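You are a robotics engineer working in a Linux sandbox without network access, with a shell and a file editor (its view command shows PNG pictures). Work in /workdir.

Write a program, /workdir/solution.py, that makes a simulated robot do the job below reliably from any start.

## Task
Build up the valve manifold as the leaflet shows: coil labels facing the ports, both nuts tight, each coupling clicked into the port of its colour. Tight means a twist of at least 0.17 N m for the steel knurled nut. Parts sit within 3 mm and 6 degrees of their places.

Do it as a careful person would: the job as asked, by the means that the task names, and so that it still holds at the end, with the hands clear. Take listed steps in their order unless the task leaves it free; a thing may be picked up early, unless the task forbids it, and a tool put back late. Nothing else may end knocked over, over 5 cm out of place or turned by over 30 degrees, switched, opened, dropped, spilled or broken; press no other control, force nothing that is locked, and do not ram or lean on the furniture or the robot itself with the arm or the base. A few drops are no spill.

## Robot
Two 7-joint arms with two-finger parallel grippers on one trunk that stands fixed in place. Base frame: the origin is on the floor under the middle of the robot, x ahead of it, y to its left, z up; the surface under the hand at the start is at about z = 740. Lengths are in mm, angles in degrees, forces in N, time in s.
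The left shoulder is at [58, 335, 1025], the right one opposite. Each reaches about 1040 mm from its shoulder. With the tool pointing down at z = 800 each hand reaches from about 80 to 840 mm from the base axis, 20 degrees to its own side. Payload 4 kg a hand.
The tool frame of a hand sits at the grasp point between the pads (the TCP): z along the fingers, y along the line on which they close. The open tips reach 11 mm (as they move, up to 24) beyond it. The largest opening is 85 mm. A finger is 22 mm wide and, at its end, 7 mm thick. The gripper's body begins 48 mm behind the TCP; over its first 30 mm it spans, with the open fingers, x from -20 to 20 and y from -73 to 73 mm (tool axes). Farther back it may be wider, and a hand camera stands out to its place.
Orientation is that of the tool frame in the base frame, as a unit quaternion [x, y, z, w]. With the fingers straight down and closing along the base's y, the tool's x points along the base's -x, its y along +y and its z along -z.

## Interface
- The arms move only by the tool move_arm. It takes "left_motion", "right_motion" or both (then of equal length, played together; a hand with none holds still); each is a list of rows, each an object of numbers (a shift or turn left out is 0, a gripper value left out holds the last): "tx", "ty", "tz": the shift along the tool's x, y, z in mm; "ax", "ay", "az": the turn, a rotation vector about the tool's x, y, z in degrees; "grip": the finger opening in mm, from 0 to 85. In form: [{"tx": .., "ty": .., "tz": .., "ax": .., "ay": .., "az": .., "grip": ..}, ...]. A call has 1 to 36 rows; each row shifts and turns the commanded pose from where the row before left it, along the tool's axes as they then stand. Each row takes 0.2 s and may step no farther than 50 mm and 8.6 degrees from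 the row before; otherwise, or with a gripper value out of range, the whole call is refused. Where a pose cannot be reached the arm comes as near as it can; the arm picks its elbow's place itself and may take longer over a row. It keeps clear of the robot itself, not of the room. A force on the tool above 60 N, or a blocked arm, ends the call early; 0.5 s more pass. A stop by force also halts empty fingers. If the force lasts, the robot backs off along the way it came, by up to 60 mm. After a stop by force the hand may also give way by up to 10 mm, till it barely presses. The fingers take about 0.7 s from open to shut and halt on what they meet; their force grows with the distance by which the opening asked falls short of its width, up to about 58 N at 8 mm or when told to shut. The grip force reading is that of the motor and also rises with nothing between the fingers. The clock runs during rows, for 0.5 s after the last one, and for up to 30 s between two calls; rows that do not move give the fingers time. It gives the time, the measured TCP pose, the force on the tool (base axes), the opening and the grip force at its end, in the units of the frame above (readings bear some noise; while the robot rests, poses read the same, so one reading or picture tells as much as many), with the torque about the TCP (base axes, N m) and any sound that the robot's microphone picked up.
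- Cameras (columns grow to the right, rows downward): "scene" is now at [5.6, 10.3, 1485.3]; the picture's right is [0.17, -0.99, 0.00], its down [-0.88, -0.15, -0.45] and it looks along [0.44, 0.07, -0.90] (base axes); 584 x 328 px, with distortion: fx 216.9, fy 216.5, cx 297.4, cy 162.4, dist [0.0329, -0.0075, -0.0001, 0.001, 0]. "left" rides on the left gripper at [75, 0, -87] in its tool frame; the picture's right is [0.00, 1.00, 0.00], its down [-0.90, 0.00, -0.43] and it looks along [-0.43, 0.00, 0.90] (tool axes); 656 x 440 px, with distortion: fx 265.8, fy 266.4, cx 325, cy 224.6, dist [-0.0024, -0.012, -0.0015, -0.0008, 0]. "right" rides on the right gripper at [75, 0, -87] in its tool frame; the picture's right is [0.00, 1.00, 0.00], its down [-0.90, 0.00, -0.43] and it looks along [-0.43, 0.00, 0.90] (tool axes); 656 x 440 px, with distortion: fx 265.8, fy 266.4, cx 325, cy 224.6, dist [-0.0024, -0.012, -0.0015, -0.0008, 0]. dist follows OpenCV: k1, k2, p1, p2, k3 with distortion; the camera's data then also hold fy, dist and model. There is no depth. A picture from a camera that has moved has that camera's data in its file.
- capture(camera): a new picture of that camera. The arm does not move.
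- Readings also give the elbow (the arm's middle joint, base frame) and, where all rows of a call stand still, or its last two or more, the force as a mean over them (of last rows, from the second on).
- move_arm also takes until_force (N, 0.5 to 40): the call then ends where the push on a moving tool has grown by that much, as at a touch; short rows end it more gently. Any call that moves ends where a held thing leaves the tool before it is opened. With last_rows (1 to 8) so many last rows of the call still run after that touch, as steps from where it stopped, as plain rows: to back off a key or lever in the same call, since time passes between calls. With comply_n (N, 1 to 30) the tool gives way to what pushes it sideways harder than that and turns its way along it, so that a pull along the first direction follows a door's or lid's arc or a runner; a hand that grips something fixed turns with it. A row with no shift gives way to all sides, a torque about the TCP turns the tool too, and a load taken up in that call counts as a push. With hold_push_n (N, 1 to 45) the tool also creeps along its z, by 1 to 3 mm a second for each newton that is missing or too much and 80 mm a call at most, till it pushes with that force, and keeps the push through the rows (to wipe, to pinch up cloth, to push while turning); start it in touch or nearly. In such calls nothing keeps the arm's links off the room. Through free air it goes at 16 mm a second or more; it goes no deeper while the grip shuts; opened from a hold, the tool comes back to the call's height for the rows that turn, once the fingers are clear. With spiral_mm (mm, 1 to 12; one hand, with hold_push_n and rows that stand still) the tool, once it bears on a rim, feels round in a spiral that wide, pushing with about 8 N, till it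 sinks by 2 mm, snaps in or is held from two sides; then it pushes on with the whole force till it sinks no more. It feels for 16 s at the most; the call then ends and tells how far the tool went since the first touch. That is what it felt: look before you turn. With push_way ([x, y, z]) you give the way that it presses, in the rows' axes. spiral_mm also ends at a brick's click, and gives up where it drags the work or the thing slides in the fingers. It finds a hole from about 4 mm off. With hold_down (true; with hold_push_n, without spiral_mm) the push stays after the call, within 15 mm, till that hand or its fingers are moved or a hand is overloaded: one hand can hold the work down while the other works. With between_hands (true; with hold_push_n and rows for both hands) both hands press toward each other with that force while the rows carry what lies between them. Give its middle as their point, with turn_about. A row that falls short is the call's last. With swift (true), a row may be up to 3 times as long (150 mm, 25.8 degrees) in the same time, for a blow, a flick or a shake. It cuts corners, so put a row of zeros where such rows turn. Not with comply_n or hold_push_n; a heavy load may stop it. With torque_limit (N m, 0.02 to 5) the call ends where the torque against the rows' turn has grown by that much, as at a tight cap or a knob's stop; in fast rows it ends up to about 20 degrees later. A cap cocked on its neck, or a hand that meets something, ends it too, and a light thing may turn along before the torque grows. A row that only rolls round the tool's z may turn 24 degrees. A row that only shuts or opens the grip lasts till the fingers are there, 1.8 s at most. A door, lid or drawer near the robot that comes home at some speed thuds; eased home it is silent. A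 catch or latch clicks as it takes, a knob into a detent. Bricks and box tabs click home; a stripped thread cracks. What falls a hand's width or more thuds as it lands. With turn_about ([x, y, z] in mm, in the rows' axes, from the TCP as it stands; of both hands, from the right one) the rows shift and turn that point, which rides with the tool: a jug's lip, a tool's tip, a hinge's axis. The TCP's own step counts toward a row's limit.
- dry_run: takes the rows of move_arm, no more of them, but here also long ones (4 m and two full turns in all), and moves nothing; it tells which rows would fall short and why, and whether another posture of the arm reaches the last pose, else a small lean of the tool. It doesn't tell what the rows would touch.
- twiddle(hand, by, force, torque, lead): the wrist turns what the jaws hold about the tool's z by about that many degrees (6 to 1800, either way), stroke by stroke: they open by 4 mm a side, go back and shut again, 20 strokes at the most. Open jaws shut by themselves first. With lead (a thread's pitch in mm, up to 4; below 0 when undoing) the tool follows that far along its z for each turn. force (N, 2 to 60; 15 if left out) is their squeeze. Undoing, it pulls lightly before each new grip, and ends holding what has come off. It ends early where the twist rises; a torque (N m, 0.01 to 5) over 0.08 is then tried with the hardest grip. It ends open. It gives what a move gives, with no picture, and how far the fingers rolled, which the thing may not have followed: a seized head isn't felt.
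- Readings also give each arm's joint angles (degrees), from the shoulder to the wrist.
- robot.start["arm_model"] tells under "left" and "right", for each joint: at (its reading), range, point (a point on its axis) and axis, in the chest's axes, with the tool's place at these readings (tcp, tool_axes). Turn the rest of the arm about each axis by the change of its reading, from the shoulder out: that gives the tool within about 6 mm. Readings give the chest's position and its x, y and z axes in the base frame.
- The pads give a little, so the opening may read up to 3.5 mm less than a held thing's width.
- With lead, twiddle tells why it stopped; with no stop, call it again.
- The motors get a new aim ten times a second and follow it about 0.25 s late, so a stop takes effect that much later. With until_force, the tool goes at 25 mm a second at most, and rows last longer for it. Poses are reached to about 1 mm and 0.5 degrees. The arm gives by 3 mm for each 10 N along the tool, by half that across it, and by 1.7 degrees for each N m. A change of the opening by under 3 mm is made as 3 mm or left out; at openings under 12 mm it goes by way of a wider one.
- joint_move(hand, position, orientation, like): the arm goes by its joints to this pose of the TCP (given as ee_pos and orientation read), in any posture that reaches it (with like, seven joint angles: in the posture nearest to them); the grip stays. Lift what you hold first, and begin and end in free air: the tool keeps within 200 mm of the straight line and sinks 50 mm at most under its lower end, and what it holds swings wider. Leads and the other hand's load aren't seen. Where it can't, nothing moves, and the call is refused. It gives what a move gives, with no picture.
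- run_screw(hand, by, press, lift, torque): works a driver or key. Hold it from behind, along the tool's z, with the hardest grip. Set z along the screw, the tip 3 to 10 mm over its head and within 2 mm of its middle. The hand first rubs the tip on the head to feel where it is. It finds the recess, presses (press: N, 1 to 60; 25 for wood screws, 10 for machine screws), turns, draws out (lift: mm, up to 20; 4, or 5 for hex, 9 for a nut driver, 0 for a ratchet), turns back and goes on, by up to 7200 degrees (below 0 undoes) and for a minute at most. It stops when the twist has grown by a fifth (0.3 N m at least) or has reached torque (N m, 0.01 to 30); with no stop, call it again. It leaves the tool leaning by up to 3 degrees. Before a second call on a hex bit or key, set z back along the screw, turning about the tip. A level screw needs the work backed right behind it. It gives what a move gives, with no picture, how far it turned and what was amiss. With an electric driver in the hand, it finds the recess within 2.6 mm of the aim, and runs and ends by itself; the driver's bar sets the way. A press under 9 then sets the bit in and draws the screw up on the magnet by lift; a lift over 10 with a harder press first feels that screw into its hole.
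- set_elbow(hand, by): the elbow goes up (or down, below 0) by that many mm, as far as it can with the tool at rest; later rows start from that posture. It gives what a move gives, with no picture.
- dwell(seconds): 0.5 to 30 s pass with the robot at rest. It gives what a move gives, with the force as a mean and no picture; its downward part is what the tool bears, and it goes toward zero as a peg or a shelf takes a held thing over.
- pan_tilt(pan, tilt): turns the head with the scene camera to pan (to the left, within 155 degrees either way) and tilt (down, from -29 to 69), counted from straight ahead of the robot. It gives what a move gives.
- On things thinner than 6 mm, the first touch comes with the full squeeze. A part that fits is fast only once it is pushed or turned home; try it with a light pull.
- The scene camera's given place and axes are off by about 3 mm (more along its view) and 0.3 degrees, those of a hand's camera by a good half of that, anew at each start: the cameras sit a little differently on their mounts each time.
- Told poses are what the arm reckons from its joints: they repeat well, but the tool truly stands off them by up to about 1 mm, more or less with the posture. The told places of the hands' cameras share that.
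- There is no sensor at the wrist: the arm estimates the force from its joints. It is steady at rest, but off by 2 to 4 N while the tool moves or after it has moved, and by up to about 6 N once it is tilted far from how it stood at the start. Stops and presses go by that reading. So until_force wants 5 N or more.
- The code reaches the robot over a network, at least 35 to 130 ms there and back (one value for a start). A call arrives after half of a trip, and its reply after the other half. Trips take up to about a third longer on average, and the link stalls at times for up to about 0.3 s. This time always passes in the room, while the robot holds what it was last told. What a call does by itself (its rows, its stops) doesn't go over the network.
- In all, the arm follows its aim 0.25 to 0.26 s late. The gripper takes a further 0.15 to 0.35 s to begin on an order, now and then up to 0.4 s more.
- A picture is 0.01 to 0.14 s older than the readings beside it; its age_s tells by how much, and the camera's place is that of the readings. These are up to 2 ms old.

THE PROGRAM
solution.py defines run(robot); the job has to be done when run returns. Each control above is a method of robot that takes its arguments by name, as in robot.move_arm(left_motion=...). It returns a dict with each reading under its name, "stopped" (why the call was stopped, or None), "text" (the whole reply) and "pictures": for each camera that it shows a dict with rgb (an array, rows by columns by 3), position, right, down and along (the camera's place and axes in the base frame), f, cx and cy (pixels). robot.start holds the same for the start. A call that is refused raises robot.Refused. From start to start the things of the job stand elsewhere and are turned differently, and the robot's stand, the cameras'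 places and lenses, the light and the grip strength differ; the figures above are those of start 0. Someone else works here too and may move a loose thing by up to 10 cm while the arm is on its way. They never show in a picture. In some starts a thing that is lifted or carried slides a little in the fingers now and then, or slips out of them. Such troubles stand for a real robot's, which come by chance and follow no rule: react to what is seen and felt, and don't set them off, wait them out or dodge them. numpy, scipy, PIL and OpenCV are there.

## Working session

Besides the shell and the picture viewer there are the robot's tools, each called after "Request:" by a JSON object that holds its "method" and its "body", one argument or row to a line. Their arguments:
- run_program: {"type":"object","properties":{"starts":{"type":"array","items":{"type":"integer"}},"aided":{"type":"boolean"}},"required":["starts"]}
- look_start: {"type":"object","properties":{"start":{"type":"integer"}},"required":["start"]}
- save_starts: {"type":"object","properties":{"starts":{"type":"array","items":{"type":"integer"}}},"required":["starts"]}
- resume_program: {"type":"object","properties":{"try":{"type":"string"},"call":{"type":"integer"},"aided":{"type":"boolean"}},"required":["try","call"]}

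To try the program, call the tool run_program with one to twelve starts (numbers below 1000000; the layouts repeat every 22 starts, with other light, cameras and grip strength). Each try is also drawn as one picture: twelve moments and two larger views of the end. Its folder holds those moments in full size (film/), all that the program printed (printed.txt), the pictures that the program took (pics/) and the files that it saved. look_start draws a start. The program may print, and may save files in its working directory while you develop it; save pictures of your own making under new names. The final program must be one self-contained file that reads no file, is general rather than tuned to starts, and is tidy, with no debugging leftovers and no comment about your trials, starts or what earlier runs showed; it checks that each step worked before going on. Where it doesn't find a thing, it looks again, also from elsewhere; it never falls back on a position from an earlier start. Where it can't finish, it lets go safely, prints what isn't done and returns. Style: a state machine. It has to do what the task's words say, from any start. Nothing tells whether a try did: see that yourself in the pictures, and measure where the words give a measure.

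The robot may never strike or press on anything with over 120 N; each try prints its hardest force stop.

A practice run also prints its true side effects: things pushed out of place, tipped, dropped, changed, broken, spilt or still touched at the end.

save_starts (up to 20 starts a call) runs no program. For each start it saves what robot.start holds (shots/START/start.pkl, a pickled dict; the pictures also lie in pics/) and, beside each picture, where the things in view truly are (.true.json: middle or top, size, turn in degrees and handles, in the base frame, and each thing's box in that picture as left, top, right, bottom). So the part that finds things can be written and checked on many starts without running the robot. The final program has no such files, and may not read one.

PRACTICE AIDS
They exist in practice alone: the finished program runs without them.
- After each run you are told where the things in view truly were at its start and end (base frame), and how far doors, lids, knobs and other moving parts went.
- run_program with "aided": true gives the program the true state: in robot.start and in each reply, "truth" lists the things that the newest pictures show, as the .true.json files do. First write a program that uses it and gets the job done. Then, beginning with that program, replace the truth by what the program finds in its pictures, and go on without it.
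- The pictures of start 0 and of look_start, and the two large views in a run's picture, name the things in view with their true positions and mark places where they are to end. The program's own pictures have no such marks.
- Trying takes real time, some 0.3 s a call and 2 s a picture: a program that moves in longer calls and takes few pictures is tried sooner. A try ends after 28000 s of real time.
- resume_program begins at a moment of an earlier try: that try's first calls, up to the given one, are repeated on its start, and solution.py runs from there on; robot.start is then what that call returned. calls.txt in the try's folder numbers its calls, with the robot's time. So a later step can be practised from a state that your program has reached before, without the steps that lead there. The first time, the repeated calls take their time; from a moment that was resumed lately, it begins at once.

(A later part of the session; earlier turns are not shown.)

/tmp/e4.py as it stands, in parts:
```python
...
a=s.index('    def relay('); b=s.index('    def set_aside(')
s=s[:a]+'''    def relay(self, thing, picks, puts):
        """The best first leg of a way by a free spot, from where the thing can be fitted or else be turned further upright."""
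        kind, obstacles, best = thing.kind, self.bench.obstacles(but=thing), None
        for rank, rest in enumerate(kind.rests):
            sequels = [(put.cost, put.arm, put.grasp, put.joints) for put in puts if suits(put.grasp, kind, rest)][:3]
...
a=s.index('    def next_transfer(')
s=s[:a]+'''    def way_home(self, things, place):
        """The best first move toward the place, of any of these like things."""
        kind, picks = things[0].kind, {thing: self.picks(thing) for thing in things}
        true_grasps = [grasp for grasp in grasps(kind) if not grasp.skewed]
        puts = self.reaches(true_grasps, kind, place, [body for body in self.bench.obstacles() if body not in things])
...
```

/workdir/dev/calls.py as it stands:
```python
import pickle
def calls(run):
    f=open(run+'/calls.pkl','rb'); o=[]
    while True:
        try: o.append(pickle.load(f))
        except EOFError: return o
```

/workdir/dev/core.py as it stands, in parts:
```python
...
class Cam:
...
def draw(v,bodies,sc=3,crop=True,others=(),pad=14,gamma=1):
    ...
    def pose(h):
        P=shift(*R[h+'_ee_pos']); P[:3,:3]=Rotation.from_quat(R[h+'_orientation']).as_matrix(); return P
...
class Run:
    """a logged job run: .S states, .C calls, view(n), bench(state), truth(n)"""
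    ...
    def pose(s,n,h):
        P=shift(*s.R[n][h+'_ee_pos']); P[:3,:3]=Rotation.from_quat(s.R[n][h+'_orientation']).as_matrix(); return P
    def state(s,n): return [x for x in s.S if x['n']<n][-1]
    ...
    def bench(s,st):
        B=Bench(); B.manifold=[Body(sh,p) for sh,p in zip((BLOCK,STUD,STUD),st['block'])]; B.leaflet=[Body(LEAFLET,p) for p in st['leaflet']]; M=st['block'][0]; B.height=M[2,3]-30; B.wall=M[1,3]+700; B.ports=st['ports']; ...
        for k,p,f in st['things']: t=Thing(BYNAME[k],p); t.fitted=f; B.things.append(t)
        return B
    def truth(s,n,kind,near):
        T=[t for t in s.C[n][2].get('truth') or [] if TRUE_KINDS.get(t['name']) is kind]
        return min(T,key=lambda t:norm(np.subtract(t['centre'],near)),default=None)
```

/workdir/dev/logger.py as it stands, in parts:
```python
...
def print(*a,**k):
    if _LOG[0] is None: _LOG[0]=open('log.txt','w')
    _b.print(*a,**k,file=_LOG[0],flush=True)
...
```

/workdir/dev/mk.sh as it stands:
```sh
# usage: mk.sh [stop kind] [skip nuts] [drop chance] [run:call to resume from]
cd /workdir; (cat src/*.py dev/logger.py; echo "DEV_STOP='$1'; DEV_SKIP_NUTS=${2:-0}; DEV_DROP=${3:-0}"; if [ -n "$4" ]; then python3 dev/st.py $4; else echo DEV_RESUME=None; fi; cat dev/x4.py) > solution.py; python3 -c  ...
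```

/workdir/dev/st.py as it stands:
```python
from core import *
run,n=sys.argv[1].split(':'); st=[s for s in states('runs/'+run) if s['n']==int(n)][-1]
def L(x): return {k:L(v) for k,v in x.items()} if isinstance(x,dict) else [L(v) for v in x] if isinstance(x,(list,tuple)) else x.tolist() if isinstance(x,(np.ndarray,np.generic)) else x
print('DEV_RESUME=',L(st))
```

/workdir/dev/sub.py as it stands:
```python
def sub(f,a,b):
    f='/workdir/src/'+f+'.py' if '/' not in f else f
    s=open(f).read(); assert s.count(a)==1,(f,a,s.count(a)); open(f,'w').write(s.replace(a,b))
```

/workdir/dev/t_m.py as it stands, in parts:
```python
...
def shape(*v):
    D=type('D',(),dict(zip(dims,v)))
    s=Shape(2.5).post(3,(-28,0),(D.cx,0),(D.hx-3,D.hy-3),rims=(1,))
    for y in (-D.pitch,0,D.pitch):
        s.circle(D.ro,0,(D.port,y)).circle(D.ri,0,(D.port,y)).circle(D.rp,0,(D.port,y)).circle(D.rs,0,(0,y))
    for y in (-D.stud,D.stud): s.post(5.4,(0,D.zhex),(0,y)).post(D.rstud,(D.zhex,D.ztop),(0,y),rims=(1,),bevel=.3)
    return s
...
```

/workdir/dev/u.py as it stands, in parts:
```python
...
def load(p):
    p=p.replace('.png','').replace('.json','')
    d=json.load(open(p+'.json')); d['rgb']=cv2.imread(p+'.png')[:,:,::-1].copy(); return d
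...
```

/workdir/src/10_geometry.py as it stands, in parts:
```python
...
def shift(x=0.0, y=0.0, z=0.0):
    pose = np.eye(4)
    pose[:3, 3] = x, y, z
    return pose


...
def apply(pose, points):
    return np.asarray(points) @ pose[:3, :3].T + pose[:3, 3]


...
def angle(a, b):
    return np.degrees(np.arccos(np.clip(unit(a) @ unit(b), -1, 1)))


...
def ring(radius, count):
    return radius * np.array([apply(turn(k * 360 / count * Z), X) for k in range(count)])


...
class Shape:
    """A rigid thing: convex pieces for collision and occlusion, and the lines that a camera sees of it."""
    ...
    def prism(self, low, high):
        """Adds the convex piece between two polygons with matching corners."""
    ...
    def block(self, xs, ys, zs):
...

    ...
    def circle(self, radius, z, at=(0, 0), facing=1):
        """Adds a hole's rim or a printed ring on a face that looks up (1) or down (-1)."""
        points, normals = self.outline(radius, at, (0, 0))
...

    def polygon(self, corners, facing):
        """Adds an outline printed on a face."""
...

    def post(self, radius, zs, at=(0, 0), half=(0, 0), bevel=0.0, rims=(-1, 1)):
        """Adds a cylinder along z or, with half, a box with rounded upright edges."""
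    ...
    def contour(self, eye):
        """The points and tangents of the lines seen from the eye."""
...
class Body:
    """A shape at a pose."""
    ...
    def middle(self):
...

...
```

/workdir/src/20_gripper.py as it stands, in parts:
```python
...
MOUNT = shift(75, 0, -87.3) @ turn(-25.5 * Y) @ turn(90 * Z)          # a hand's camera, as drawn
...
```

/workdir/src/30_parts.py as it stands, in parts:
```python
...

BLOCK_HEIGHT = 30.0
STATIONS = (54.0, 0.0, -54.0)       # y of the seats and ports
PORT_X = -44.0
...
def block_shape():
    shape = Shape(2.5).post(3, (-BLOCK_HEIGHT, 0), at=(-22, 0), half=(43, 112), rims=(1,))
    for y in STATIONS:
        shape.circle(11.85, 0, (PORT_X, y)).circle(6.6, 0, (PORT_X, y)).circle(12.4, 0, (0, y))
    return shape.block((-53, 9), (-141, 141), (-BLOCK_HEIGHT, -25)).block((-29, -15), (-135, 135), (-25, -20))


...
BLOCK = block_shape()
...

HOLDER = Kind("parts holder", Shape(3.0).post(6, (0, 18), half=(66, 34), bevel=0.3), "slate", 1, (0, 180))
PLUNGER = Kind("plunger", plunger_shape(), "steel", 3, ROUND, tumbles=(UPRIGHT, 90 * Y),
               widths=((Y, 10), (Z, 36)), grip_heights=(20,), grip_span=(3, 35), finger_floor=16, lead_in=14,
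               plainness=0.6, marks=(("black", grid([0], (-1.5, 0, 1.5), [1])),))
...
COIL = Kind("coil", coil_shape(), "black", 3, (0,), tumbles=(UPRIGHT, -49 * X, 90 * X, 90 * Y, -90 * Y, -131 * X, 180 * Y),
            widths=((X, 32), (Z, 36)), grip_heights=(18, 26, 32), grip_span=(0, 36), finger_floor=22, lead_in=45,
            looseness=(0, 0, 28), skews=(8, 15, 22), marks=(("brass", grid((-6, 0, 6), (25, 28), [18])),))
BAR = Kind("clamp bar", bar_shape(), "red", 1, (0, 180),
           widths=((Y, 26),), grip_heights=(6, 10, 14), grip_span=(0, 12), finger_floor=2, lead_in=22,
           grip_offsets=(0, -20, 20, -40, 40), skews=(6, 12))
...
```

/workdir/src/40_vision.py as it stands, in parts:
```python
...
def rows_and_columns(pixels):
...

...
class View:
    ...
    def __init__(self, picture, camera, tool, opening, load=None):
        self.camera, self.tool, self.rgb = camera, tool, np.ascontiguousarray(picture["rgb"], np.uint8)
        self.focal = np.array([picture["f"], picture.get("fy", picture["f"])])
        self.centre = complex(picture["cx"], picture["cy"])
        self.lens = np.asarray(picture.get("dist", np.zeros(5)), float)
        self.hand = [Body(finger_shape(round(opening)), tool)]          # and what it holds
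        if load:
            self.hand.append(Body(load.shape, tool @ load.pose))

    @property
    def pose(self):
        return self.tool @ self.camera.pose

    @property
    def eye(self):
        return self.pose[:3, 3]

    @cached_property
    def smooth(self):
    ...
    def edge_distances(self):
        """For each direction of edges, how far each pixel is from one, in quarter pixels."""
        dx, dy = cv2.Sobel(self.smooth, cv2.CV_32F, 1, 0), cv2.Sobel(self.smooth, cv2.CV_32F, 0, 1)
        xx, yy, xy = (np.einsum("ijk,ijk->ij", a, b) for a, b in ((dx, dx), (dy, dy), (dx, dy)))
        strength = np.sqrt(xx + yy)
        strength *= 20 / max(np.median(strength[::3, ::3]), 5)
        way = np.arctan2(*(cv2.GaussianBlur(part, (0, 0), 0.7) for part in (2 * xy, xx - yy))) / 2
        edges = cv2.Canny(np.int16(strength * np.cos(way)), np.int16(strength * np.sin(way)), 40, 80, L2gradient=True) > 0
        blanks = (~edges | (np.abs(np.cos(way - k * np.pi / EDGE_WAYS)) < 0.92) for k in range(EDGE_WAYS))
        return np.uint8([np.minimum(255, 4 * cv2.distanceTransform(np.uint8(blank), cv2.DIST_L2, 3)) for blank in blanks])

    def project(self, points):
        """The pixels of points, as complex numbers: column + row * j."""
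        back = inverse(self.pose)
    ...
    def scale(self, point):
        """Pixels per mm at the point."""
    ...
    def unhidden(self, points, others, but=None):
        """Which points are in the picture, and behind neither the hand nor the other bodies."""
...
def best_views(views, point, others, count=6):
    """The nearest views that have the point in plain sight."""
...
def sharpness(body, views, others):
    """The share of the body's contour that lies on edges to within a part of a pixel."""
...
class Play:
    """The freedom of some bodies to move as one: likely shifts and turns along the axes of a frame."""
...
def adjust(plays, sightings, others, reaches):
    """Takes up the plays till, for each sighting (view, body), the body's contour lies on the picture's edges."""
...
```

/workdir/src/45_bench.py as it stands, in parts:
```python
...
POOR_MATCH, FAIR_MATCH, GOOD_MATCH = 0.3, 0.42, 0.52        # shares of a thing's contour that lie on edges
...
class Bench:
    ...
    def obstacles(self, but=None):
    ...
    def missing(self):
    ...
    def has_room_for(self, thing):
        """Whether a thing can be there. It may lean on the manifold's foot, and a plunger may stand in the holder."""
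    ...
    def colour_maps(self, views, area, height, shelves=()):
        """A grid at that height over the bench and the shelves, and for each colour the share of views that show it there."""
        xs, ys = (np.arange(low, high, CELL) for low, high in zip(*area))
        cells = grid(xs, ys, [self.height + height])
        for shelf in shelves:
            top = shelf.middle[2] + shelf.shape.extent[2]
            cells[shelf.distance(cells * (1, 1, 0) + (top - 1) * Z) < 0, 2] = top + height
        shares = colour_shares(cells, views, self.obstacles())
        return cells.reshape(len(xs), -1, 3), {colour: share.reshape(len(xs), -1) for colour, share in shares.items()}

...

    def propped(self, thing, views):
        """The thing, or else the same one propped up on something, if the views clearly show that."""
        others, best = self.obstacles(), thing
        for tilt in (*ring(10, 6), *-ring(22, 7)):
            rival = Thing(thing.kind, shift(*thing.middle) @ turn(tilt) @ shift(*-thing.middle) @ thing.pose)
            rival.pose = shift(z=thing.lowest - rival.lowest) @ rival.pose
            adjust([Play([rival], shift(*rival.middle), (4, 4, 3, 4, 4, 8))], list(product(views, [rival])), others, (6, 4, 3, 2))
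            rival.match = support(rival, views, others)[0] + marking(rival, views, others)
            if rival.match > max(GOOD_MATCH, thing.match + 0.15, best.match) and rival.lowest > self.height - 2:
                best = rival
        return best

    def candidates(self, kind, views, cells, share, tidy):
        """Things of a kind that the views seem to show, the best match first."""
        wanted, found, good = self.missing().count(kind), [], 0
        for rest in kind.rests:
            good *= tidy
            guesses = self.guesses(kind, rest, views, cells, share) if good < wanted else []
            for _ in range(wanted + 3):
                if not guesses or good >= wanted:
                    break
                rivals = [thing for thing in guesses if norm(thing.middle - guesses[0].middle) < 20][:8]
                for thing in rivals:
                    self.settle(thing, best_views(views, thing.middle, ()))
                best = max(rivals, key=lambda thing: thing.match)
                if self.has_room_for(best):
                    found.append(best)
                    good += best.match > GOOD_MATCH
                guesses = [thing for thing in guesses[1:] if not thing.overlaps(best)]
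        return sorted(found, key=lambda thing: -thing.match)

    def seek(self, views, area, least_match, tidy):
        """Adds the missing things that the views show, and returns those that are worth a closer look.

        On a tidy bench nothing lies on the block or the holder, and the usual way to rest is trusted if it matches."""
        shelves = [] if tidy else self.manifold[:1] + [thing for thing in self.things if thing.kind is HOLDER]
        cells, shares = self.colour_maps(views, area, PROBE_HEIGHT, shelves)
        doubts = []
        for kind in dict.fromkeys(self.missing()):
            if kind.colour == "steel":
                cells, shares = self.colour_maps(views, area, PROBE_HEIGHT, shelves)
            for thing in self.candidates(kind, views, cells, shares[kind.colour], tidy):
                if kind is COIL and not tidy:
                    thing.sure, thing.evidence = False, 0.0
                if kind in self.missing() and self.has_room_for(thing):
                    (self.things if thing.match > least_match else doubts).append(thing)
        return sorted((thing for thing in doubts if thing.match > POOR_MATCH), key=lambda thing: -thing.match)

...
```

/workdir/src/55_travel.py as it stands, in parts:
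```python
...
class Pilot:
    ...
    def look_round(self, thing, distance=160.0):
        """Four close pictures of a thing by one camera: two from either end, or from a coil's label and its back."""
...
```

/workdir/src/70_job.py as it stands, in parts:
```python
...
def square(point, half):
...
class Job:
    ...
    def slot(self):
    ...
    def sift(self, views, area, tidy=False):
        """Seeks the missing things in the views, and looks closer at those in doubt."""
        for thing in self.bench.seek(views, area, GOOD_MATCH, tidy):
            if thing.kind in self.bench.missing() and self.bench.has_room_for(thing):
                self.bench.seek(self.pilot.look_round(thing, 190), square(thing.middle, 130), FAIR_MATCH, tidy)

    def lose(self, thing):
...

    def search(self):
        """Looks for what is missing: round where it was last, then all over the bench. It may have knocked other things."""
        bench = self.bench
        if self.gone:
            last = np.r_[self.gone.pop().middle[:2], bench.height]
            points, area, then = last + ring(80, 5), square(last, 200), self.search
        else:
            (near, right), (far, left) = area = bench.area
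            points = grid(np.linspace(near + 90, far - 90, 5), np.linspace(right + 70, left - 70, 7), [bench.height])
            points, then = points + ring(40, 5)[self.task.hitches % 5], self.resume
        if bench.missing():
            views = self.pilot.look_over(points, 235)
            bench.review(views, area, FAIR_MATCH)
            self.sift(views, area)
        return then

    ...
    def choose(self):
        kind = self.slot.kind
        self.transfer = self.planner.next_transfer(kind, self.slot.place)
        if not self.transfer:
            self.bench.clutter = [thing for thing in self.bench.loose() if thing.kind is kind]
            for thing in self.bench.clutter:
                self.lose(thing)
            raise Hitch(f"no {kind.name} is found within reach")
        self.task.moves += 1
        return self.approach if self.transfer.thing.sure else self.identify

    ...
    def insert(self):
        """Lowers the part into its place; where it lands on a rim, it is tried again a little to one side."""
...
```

```bash
cd /workdir && cat > /tmp/t.py <<'E'
import sys; sys.path.insert(0,'dev')
from core import *
R=Run('020_start118'); B=R.bench(R.state(300)); M=B.manifold[0].pose
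s=block_shape(); s.polygon(np.array([(-53,-141,-25),(9,-141,-25),(9,141,-25),(-53,141,-25.)]),Z)
for y in (-128,128): s.circle(5,-21,(-22,y))
ims=[]
for y in (128,-128):
    p=apply(M,(-22,y,-25)); C=sorted(R.caps[:260],key=lambda n:norm((R.pose(n,R.C[n][1]['camera'])@MOUNT)[:3,3]-p))[:40]
    V=[v for v in map(R.view,C) if v.unhidden(p+np.array([(-25,0,2),(25,0,2),(0,0,8)]),B.manifold).all()]
    for v in (V[0],V[-1]):
        im=draw(v,[Body(s,M)],sc=3,crop=False); c=v.project(p)*3; r=int(45*v.scale(p)*3)
        ims.append(cv2.resize(cv2.getRectSubPix(im,(2*r,2*r),(float(c.real),float(c.imag))),(300,300)))
cv2.imwrite('view/a.png',np.hstack(ims))
E
python3 /tmp/t.py
```

```text
(no output)
```

View /workdir/view/a.png

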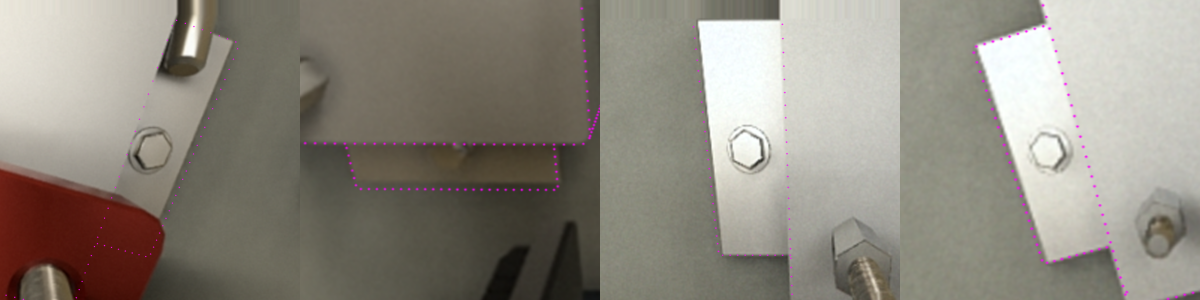

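```bash
cd /workdir && cat > /tmp/t.py <<'E'
import sys; sys.path.insert(0,'dev')
from core import *
from scipy.optimize import minimize
R=Run('020_start118'); B=R.bench(R.state(30)); M=B.manifold[0].pose; S=[]
for y in (128,-128):
    p=apply(M,(-22,y,-25)); C=sorted(R.caps[:200],key=lambda n:norm((R.pose(n,R.C[n][1]['camera'])@MOUNT)[:3,3]-p))[:36:3]
    for v in map(R.view,C):
        b=Body(BLOCK,M.copy()); adjust([Play([b],shift(*p),(1.5,1.5,1,.2,.2,.2))],[(v,b)],B.things,(4,3,2)); S.append((v,b.pose))
def f(q):
    s=Shape(2.5).post(3,(-30,0),at=(-22,0),half=(43,112),rims=()); s.barrels=s.barrels[:0]; h,y,z=q
    s.polygon(np.array([(-22-h,-y,z),(-22+h,-y,z),(-22+h,y,z),(-22-h,y,z)]),Z)
    return np.mean([sharpness(Body(s,P),[v],B.things) for v,P in S])
r=sorted(((round(f(q),3),q) for q in product((30,30.5,31),(139,140,141),(-27,-26,-25))),reverse=True); print(r[:4])
E
python3 /tmp/t.py
```

```text
Traceback (most recent call last):
  File "/tmp/t.py", line 4, in <module>
    R=Run('020_start118'); B=R.bench(R.state(30)); M=B.manifold[0].pose; S=[]
                             ~~~~~~~^^^^^^^^^^^^^
  File "/workdir/dev/core.py", line 127, in bench
    B=Bench(); B.manifold=[Body(sh,p) for sh,p in zip((BLOCK,STUD,STUD),st['block'])]; B.leaflet=[Body(LEAFLET,p) for p in st['leaflet']]; M=st['block'][0]; B.height=M[2,3]-30; B.wall=M[1,3]+700; B.ports=st['ports']; B.area=M[:2, 3] + (-380, -520), M[:2, 3] + (260, 540)
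                                                                                                                                             ~~~~~~~~~~~^^^
IndexError: list index out of range
```

```bash
cd /workdir && sed -i 's/R.state(30)/R.state(70)/' /tmp/t.py && python3 /tmp/t.py
```

```text
[(np.float64(0.338), (31, 139, -26)), (np.float64(0.332), (31, 139, -25)), (np.float64(0.265), (30.5, 139, -26)), (np.float64(0.26), (30.5, 139, -25))]
```

```bash
cd /workdir && sed -i 's/product((30,30.5,31),(139,140,141),(-27,-26,-25))/product((31,31.5,32,32.5),(138,138.5,139,139.5),(-26,-25))/' /tmp/t.py && python3 /tmp/t.py
```

```text
[(np.float64(0.381), (31.5, 139.5, -26)), (np.float64(0.375), (31.5, 139, -26)), (np.float64(0.345), (31, 139.5, -26)), (np.float64(0.339), (31.5, 139, -25))]
```

```bash
cd /workdir && cat > /tmp/e3.py <<'E'
import sys; sys.path.insert(0,'/workdir/dev')
from sub import sub
sub('30_parts','''    return shape.block((-53, 9), (-141, 141), (-BLOCK_HEIGHT, -25)).block((-29, -15), (-135, 135), (-25, -20))
''','''    foot = np.array([(-53.5, -139.3, -26), (9.5, -139.3, -26), (9.5, 139.3, -26), (-53.5, 139.3, -26)])
    shape.polygon(foot, Z)
    return shape.prism(foot - 4 * Z, foot).block((-29, -15), (-135, 135), (-26, -20))         # with its bolts
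''')
sub('40_vision','''            self.hand.append(Body(load.shape, tool @ load.pose))

''','''            self.hand.append(Body(load.shape, tool @ load.pose))
        self.known = ()             # bodies whose edges don't count

    def without(self, bodies):
        """The same view, less the edges that these bodies account for."""
        view = copy(self)
        view.known = list(bodies)
        vars(view).pop("edge_distances", None)
        return view

''')
sub('40_vision','''        edges = cv2.Canny(np.int16(strength * np.cos(way)), np.int16(strength * np.sin(way)), 40, 80, L2gradient=True) > 0
        blanks = (~edges | (np.abs''','''        edges = cv2.Canny(np.int16(strength * np.cos(way)), np.int16(strength * np.sin(way)), 40, 80, L2gradient=True)
        for body in self.known:
            radius = round(1.5 + 1.2 * self.scale(body.middle))
            for row, column in zip(*rows_and_columns(self.contour(body, self.known)[1])):
                cv2.circle(edges, (int(column), int(row)), radius, 0, cv2.FILLED)
        blanks = ((edges == 0) | (np.abs''')
sub('45_bench','''        shelves = [] if tidy else self.manifold[:1] + [thing for thing in self.things if thing.kind is HOLDER]
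''','''        shelves = [] if tidy else self.manifold[:1] + [thing for thing in self.things if thing.kind is HOLDER]
        views = views if tidy else [view.without(self.obstacles()) for view in views]
''')
E
python3 /tmp/e3.py; (python3 dev/t_ghost.py view/g1.png 020_start118 020_start116 020_start111 > /tmp/a.txt 2>&1 &  python3 dev/t_ghost.py view/g2.png 019_start104 019_start105 020_start112 020_start122 > /tmp/b.txt 2>&1; wait); cat /tmp/a.txt /tmp/b.txt
```

```text
118 93 REAL 0.69 | 118 118 REAL 0.62 | 118 199 | 118 229 REAL 0.47 | 118 307 REAL 0.61 0.61U[-74,125,-12] | 118 329 REAL 0.66 | 118 426 REAL 0.52 | 116 67 REAL 0.64 | 116 150 REAL 0.65 | 111 111 REAL 0.59 | 104 76 REAL 0.60 | 104 139 REAL 0.56 | 104 175 REAL 0.59 | 104 203 REAL 0.53 | 104 250 REAL 0.49 | 104 265 REAL 0.55 | 104 321 REAL 0.70 0.45U[-70,141,-12] | 104 342 REAL 0.69 | 104 398 | 104 433 REAL 0.56 | 104 443 REAL 0.59 | 105 96 REAL 0.53 0.44L[46,341,-25] | 105 106 REAL 0.64 0.54L[-10,134,-25] | 112 64 REAL 0.60 | 112 104 REAL 0.65 0.64L[-6,121,-25] | 122 100 REAL 0.61 | 
```

```bash
cd /workdir && cat > /tmp/e4.py <<'E'
import sys; sys.path.insert(0,'/workdir/dev')
from sub import sub
sub('45_bench','''        for shelf in shelves:
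            top = shelf.middle[2] + shelf.shape.extent[2]
''','''        for shelf, top in product(shelves, self.height + np.array([FOOT_HEIGHT, HOLDER_HEIGHT, BLOCK_HEIGHT])):
''')
sub('30_parts','''BLOCK_HEIGHT = 30.0
''','''FOOT_HEIGHT, HOLDER_HEIGHT, BLOCK_HEIGHT = 4.0, 18.0, 30.0
''')
sub('30_parts','''shape.prism(foot - 4 * Z, foot)''','''shape.prism(foot - FOOT_HEIGHT * Z, foot)''')
sub('30_parts','''post(6, (0, 18), half=(66, 34)''','''post(6, (0, HOLDER_HEIGHT), half=(66, 34)''')
sub('45_bench','''        return sorted(found, key=lambda thing: -thing.match)

    def seek''','''        found.sort(key=lambda thing: -thing.match)
        if found and not tidy:
            found[0] = self.propped(found[0], best_views(views, found[0].middle, ()))
        return found

    def seek''')
sub('70_job','''        """Seeks the missing things in the views, and looks closer at those in doubt."""
        for thing in self.bench.seek(views, area, GOOD_MATCH, tidy):
            if thing.kind in self.bench.missing() and self.bench.has_room_for(thing):
                self.bench.seek(self.pilot.look_round(thing, 190), square(thing.middle, 130), FAIR_MATCH, tidy)
''','''        """Seeks the missing things in the views, and looks closer at those in doubt; after a mishap, that is all of them."""
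        for thing in self.bench.seek(views, area, GOOD_MATCH if tidy else np.inf, tidy):
            if thing.kind in self.bench.missing() and self.bench.has_room_for(thing):
                nearby = square(thing.middle, thing.shape.reach + (110 if tidy else 35))
                self.bench.seek(self.pilot.look_round(thing, 190), nearby, FAIR_MATCH, tidy)
''')
E
python3 /tmp/e4.py; cat > /tmp/t.py <<'E'
import sys; sys.path.insert(0,'dev')
from core import *
for run,n,m,p,kind in (('020_start118',229,470,(558,65,748),PLUNGER),('019_start105',None,None,None,BAR)):
    R=Run(run)
    if n is None:
        L=[(c,R.truth(c,kind,(0,0,0))) for c in R.caps]; L=[(c,t) for c,t in L if t]; p=L[-1][1]['centre']; n=[c for c,t in L if norm(np.subtract(t['centre'],p))<2][0]; m=n+100; print(L[-1][1])
    p=np.array(p,float); B=R.bench(R.state(n+1)); B.things=[t for t in B.things if not(t.kind is kind and not t.fitted)]
    V=[R.view(c) for c in R.caps if n<c<m]; V=[v for v in best_views(V,p,B.obstacles(),30) if 150<norm(v.eye-p)<270]
    for k in range(3):
        W=V[k::3][:4]; t0=time.time()
        D=B.seek(W,square(p,kind.shape.reach+35),9,False)
        print(len(W),[(round(d.match,2),(d.middle-p).round(1),round(angle(d.pose[:3,2],Z))) for d in D[:2]],round(time.time()-t0,1))
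E
python3 /tmp/t.py
```

```text
4 [(np.float64(0.48), array([ 2.5,  1.4, -2.6]), 90), (np.float64(0.31), array([27.2, -0.2, 14.7]), 0)] 1.1
4 [(np.float64(0.51), array([-2.9,  0.7, -2.6]), 90)] 1.0
4 [(np.float64(0.51), array([ 2.7,  1.8, -2.6]), 90)] 1.1
{'name': 'red clamp bar', 'centre': [483.0, -404.0, 748.0], 'size': [220.0, 26.0, 12.0], 'yaw': -140.0, 'tilt': 1, 'foot_top_z': [740.0, 756.0]}
3 [(np.float64(0.85), array([ 0.2,  0.7, -1.1]), 0)] 0.8
3 [(np.float64(0.84), array([ 0.3,  0.3, -1.1]), 0)] 1.0
2 [(np.float64(0.81), array([-0.2,  0.3, -1.1]), 0)] 0.7
```

```bash
cd /workdir && sed -i 's/thing.match + 0.15, best.match/thing.match + 0.08, best.match/' src/45_bench.py && python3 /tmp/t.py | cut -c1-150;  (python3 dev/t_ghost.py view/g1.png 020_start118 020_start116 020_start111 > /tmp/a.txt 2>&1 &  python3 dev/t_ghost.py view/g2.png 019_start104 019_start105 020_start112 020_start122 > /tmp/b.txt 2>&1; wait); cat /tmp/a.txt /tmp/b.txt
```

```text
4 [(np.float64(0.57), array([ 2.9,  2. , -3. ]), 92), (np.float64(0.31), array([27.2, -0.2, 14.7]), 0)] 1.1
4 [(np.float64(0.62), array([-1. , -0.3, -0.3]), 77)] 1.1
4 [(np.float64(0.51), array([ 2.7,  1.8, -2.6]), 90)] 1.2
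{'name': 'red clamp bar', 'centre': [483.0, -404.0, 748.0], 'size': [220.0, 26.0, 12.0], 'yaw': -140.0, 'tilt': 1, 'foot_top_z': [740.0, 756.0]}
3 [(np.float64(0.85), array([ 0.2,  0.7, -1.1]), 0)] 0.8
3 [(np.float64(0.84), array([ 0.3,  0.3, -1.1]), 0)] 1.0
2 [(np.float64(0.9), array([-0.5,  0.5,  0.6]), 2)] 0.7
118 93 REAL 0.69 | 118 118 REAL 0.62 | 118 199 | 118 229 REAL 0.47 | 118 307 REAL 0.61 0.61U[-74,125,-12] | 118 329 0.75L[-204,82,-16] | 118 426 REAL 0.52 | 116 67 REAL 0.64 | 116 150 REAL 0.65 | 111 111 REAL 0.59 | 104 76 REAL 0.60 | 104 139 REAL 0.56 | 104 175 REAL 0.59 | 104 203 REAL 0.53 | 104 250 REAL 0.49 | 104 265 REAL 0.55 | 104 321 REAL 0.70 0.45U[-70,141,-12] | 104 342 REAL 0.69 | 104 398 | 104 433 REAL 0.56 | 104 443 REAL 0.59 | 105 96 REAL 0.67 0.44L[46,341,-25] | 105 106 REAL 0.64 0.49L[-12,138,-25] | 112 64 REAL 0.60 | 112 104 REAL 0.65 0.54L[-5,124,-21] | 122 100 REAL 0.61 | 
```

```bash
cd /workdir && cat > /tmp/e5.py <<'E'
import sys,re; sys.path.insert(0,'/workdir/dev')
from sub import sub
s=open('src/45_bench.py').read(); a=s.index('    def propped'); b=s.index('    def candidates'); open('dev/propped.txt','w').write(s[a:b]); open('src/45_bench.py','w').write(s[:a]+s[b:])
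sub('45_bench','''        found.sort(key=lambda thing: -thing.match)
        if found and not tidy:
            found[0] = self.propped(found[0], best_views(views, found[0].middle, ()))
        return found
''','''        return sorted(found, key=lambda thing: -thing.match)
''')
sub('70_job','''            points, area, then = last + ring(80, 5), square(last, 200), self.search
''','''            points, area, then = last + ring(80, 5), square(last, 200), self.search
            self.doubt_coils(last)
''')
sub('70_job','''    def search(self):''','''    def doubt_coils(self, spot):
        """Has the bare coils near the spot looked at again: something that fell there may have turned them on their tubes."""
        if not any(slot.thing for slot in self.slots if slot.kind is BAR):
            for task in self.tasks:
                task.done &= not (task.slot and task.slot.kind is COIL and norm(task.slot.seat[:3, 3] - spot) < 140)

    def search(self):''')
sub('70_job','''        kind = self.slot.kind
        self.transfer = self.planner.next_transfer''','''        if self.slot.thing:
            return self.examine
        kind = self.slot.kind
        self.transfer = self.planner.next_transfer''')
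E
python3 /tmp/e5.py; ls shots | tr '\n' ' '; grep -A12 "^def cached" dev/core.py | cut -c1-200;  grep -A22 "^def true_things" dev/core.py | cut -c1-200
```

```text
0 1 10 11 12 13 14 15 16 17 18 19 2 20 21 22 23 3 4 44 45 5 6 7 8 9 def cached(runs=RUNS):
    for run,m,mp,lp in pickle.load(open('/workdir/dev/cache.pkl','rb')):
        if run not in runs: continue
        V,c,T=load_run(f'runs/014_start{run}')
        for h in c: c[h].pose=m[h]
        B=Bench(); B.rejected=[]; B.manifold=[Body(BLOCK,mp)]+[Body(STUD,mp@shift(y=y)) for y in STUDS]; B.leaflet=[Body(LEAFLET,lp)]; B.height=mp[2,3]-30; B.wall=mp[1,3]+700; B.ports=dict(blue=54.,re
        th=true_things(T)
        for t in th: t.pose=shift(z=B.height-740)@t.pose
        yield run,V,B,th
def states(run):
    f=open(run+'/states.pkl','rb'); o=[]
    while True:
        try: o.append(pickle.load(f))
def true_things(T):
    out=[]
    for t in T:
        k=TRUE_KINDS.get(t['name'])
        if k is None: continue
        c=t['centre']
        if t['tilt']>45: P=shift(c[0],c[1],740)@turn((t['yaw']+180)*Z)@[r for r in k.rests if abs(r[2,2])<.5][0]
        else: P=shift(c[0],c[1],t['foot_top_z'][0])@turn(t['yaw']*Z)@shift(0,-6.5*(k is COIL))
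        out.append(Thing(k,P))
    return out
def true_leaflet(T):
    t=[t for t in T if 'leaflet' in t['name']][0]
    return shift(*t['centre'][:2],740)@turn((t['yaw']+90)*Z)@shift(-96)
RUNS=(0,2,3,5,7,9,10,11,12,18,20,21)
def cached(runs=RUNS):
    for run,m,mp,lp in pickle.load(open('/workdir/dev/cache.pkl','rb')):
        if run not in runs: continue
        V,c,T=load_run(f'runs/014_start{run}')
        for h in c: c[h].pose=m[h]
        B=Bench(); B.rejected=[]; B.manifold=[Body(BLOCK,mp)]+[Body(STUD,mp@shift(y=y)) for y in STUDS]; B.leaflet=[Body(LEAFLET,lp)]; B.height=mp[2,3]-30; B.wall=mp[1,3]+700; B.ports=dict(blue=54.,re
        th=true_things(T)
        for t in th: t.pose=shift(z=B.height-740)@t.pose
        yield run,V,B,th
```

```bash
cd /workdir && (python3 dev/t_drop.py "[0,2,3,5,7]" 1 16 > /tmp/a.txt 2>&1 &  python3 dev/t_drop.py "[9,10,11,12,18]" 2 16 > /tmp/b.txt 2>&1; wait); cat /tmp/a.txt /tmp/b.txt | cut -c1-200 | tail -30
```

```text
5 FAIL nut 10 rest 0  [ 41. -35. -22.] h0 cl6 35s nut
done 419
10 FAIL red coupling 13 rest 0 TOP [-27.  17.   8.] h-109 cl1 11s
10 FAIL red coupling 13 rest 0 TOP [-48. -29.   8.] h-157 cl9 11s
11 FAIL nut 10 rest 0 TOP [17. 98.  8.] h0 cl0 28s
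done 410
```

```bash
cd /workdir && bash dev/mk.sh none 0 && grep -n "truth" solution.py | head -5; df -h /workdir | tail -1
```

```text
2023:        s._r=robot; s.start={"arm_model":DEV_ARM_MODEL,**robot.start}; s.truth=robot.start.get("truth"); s.Refused=robot.Refused; s.n=0; s.f=open('calls.pkl','wb'); s.npic=0
2029:            if L.get('truth'): s.truth=L['truth']
/dev/vda        252G  4.8G   77G   6% /
```

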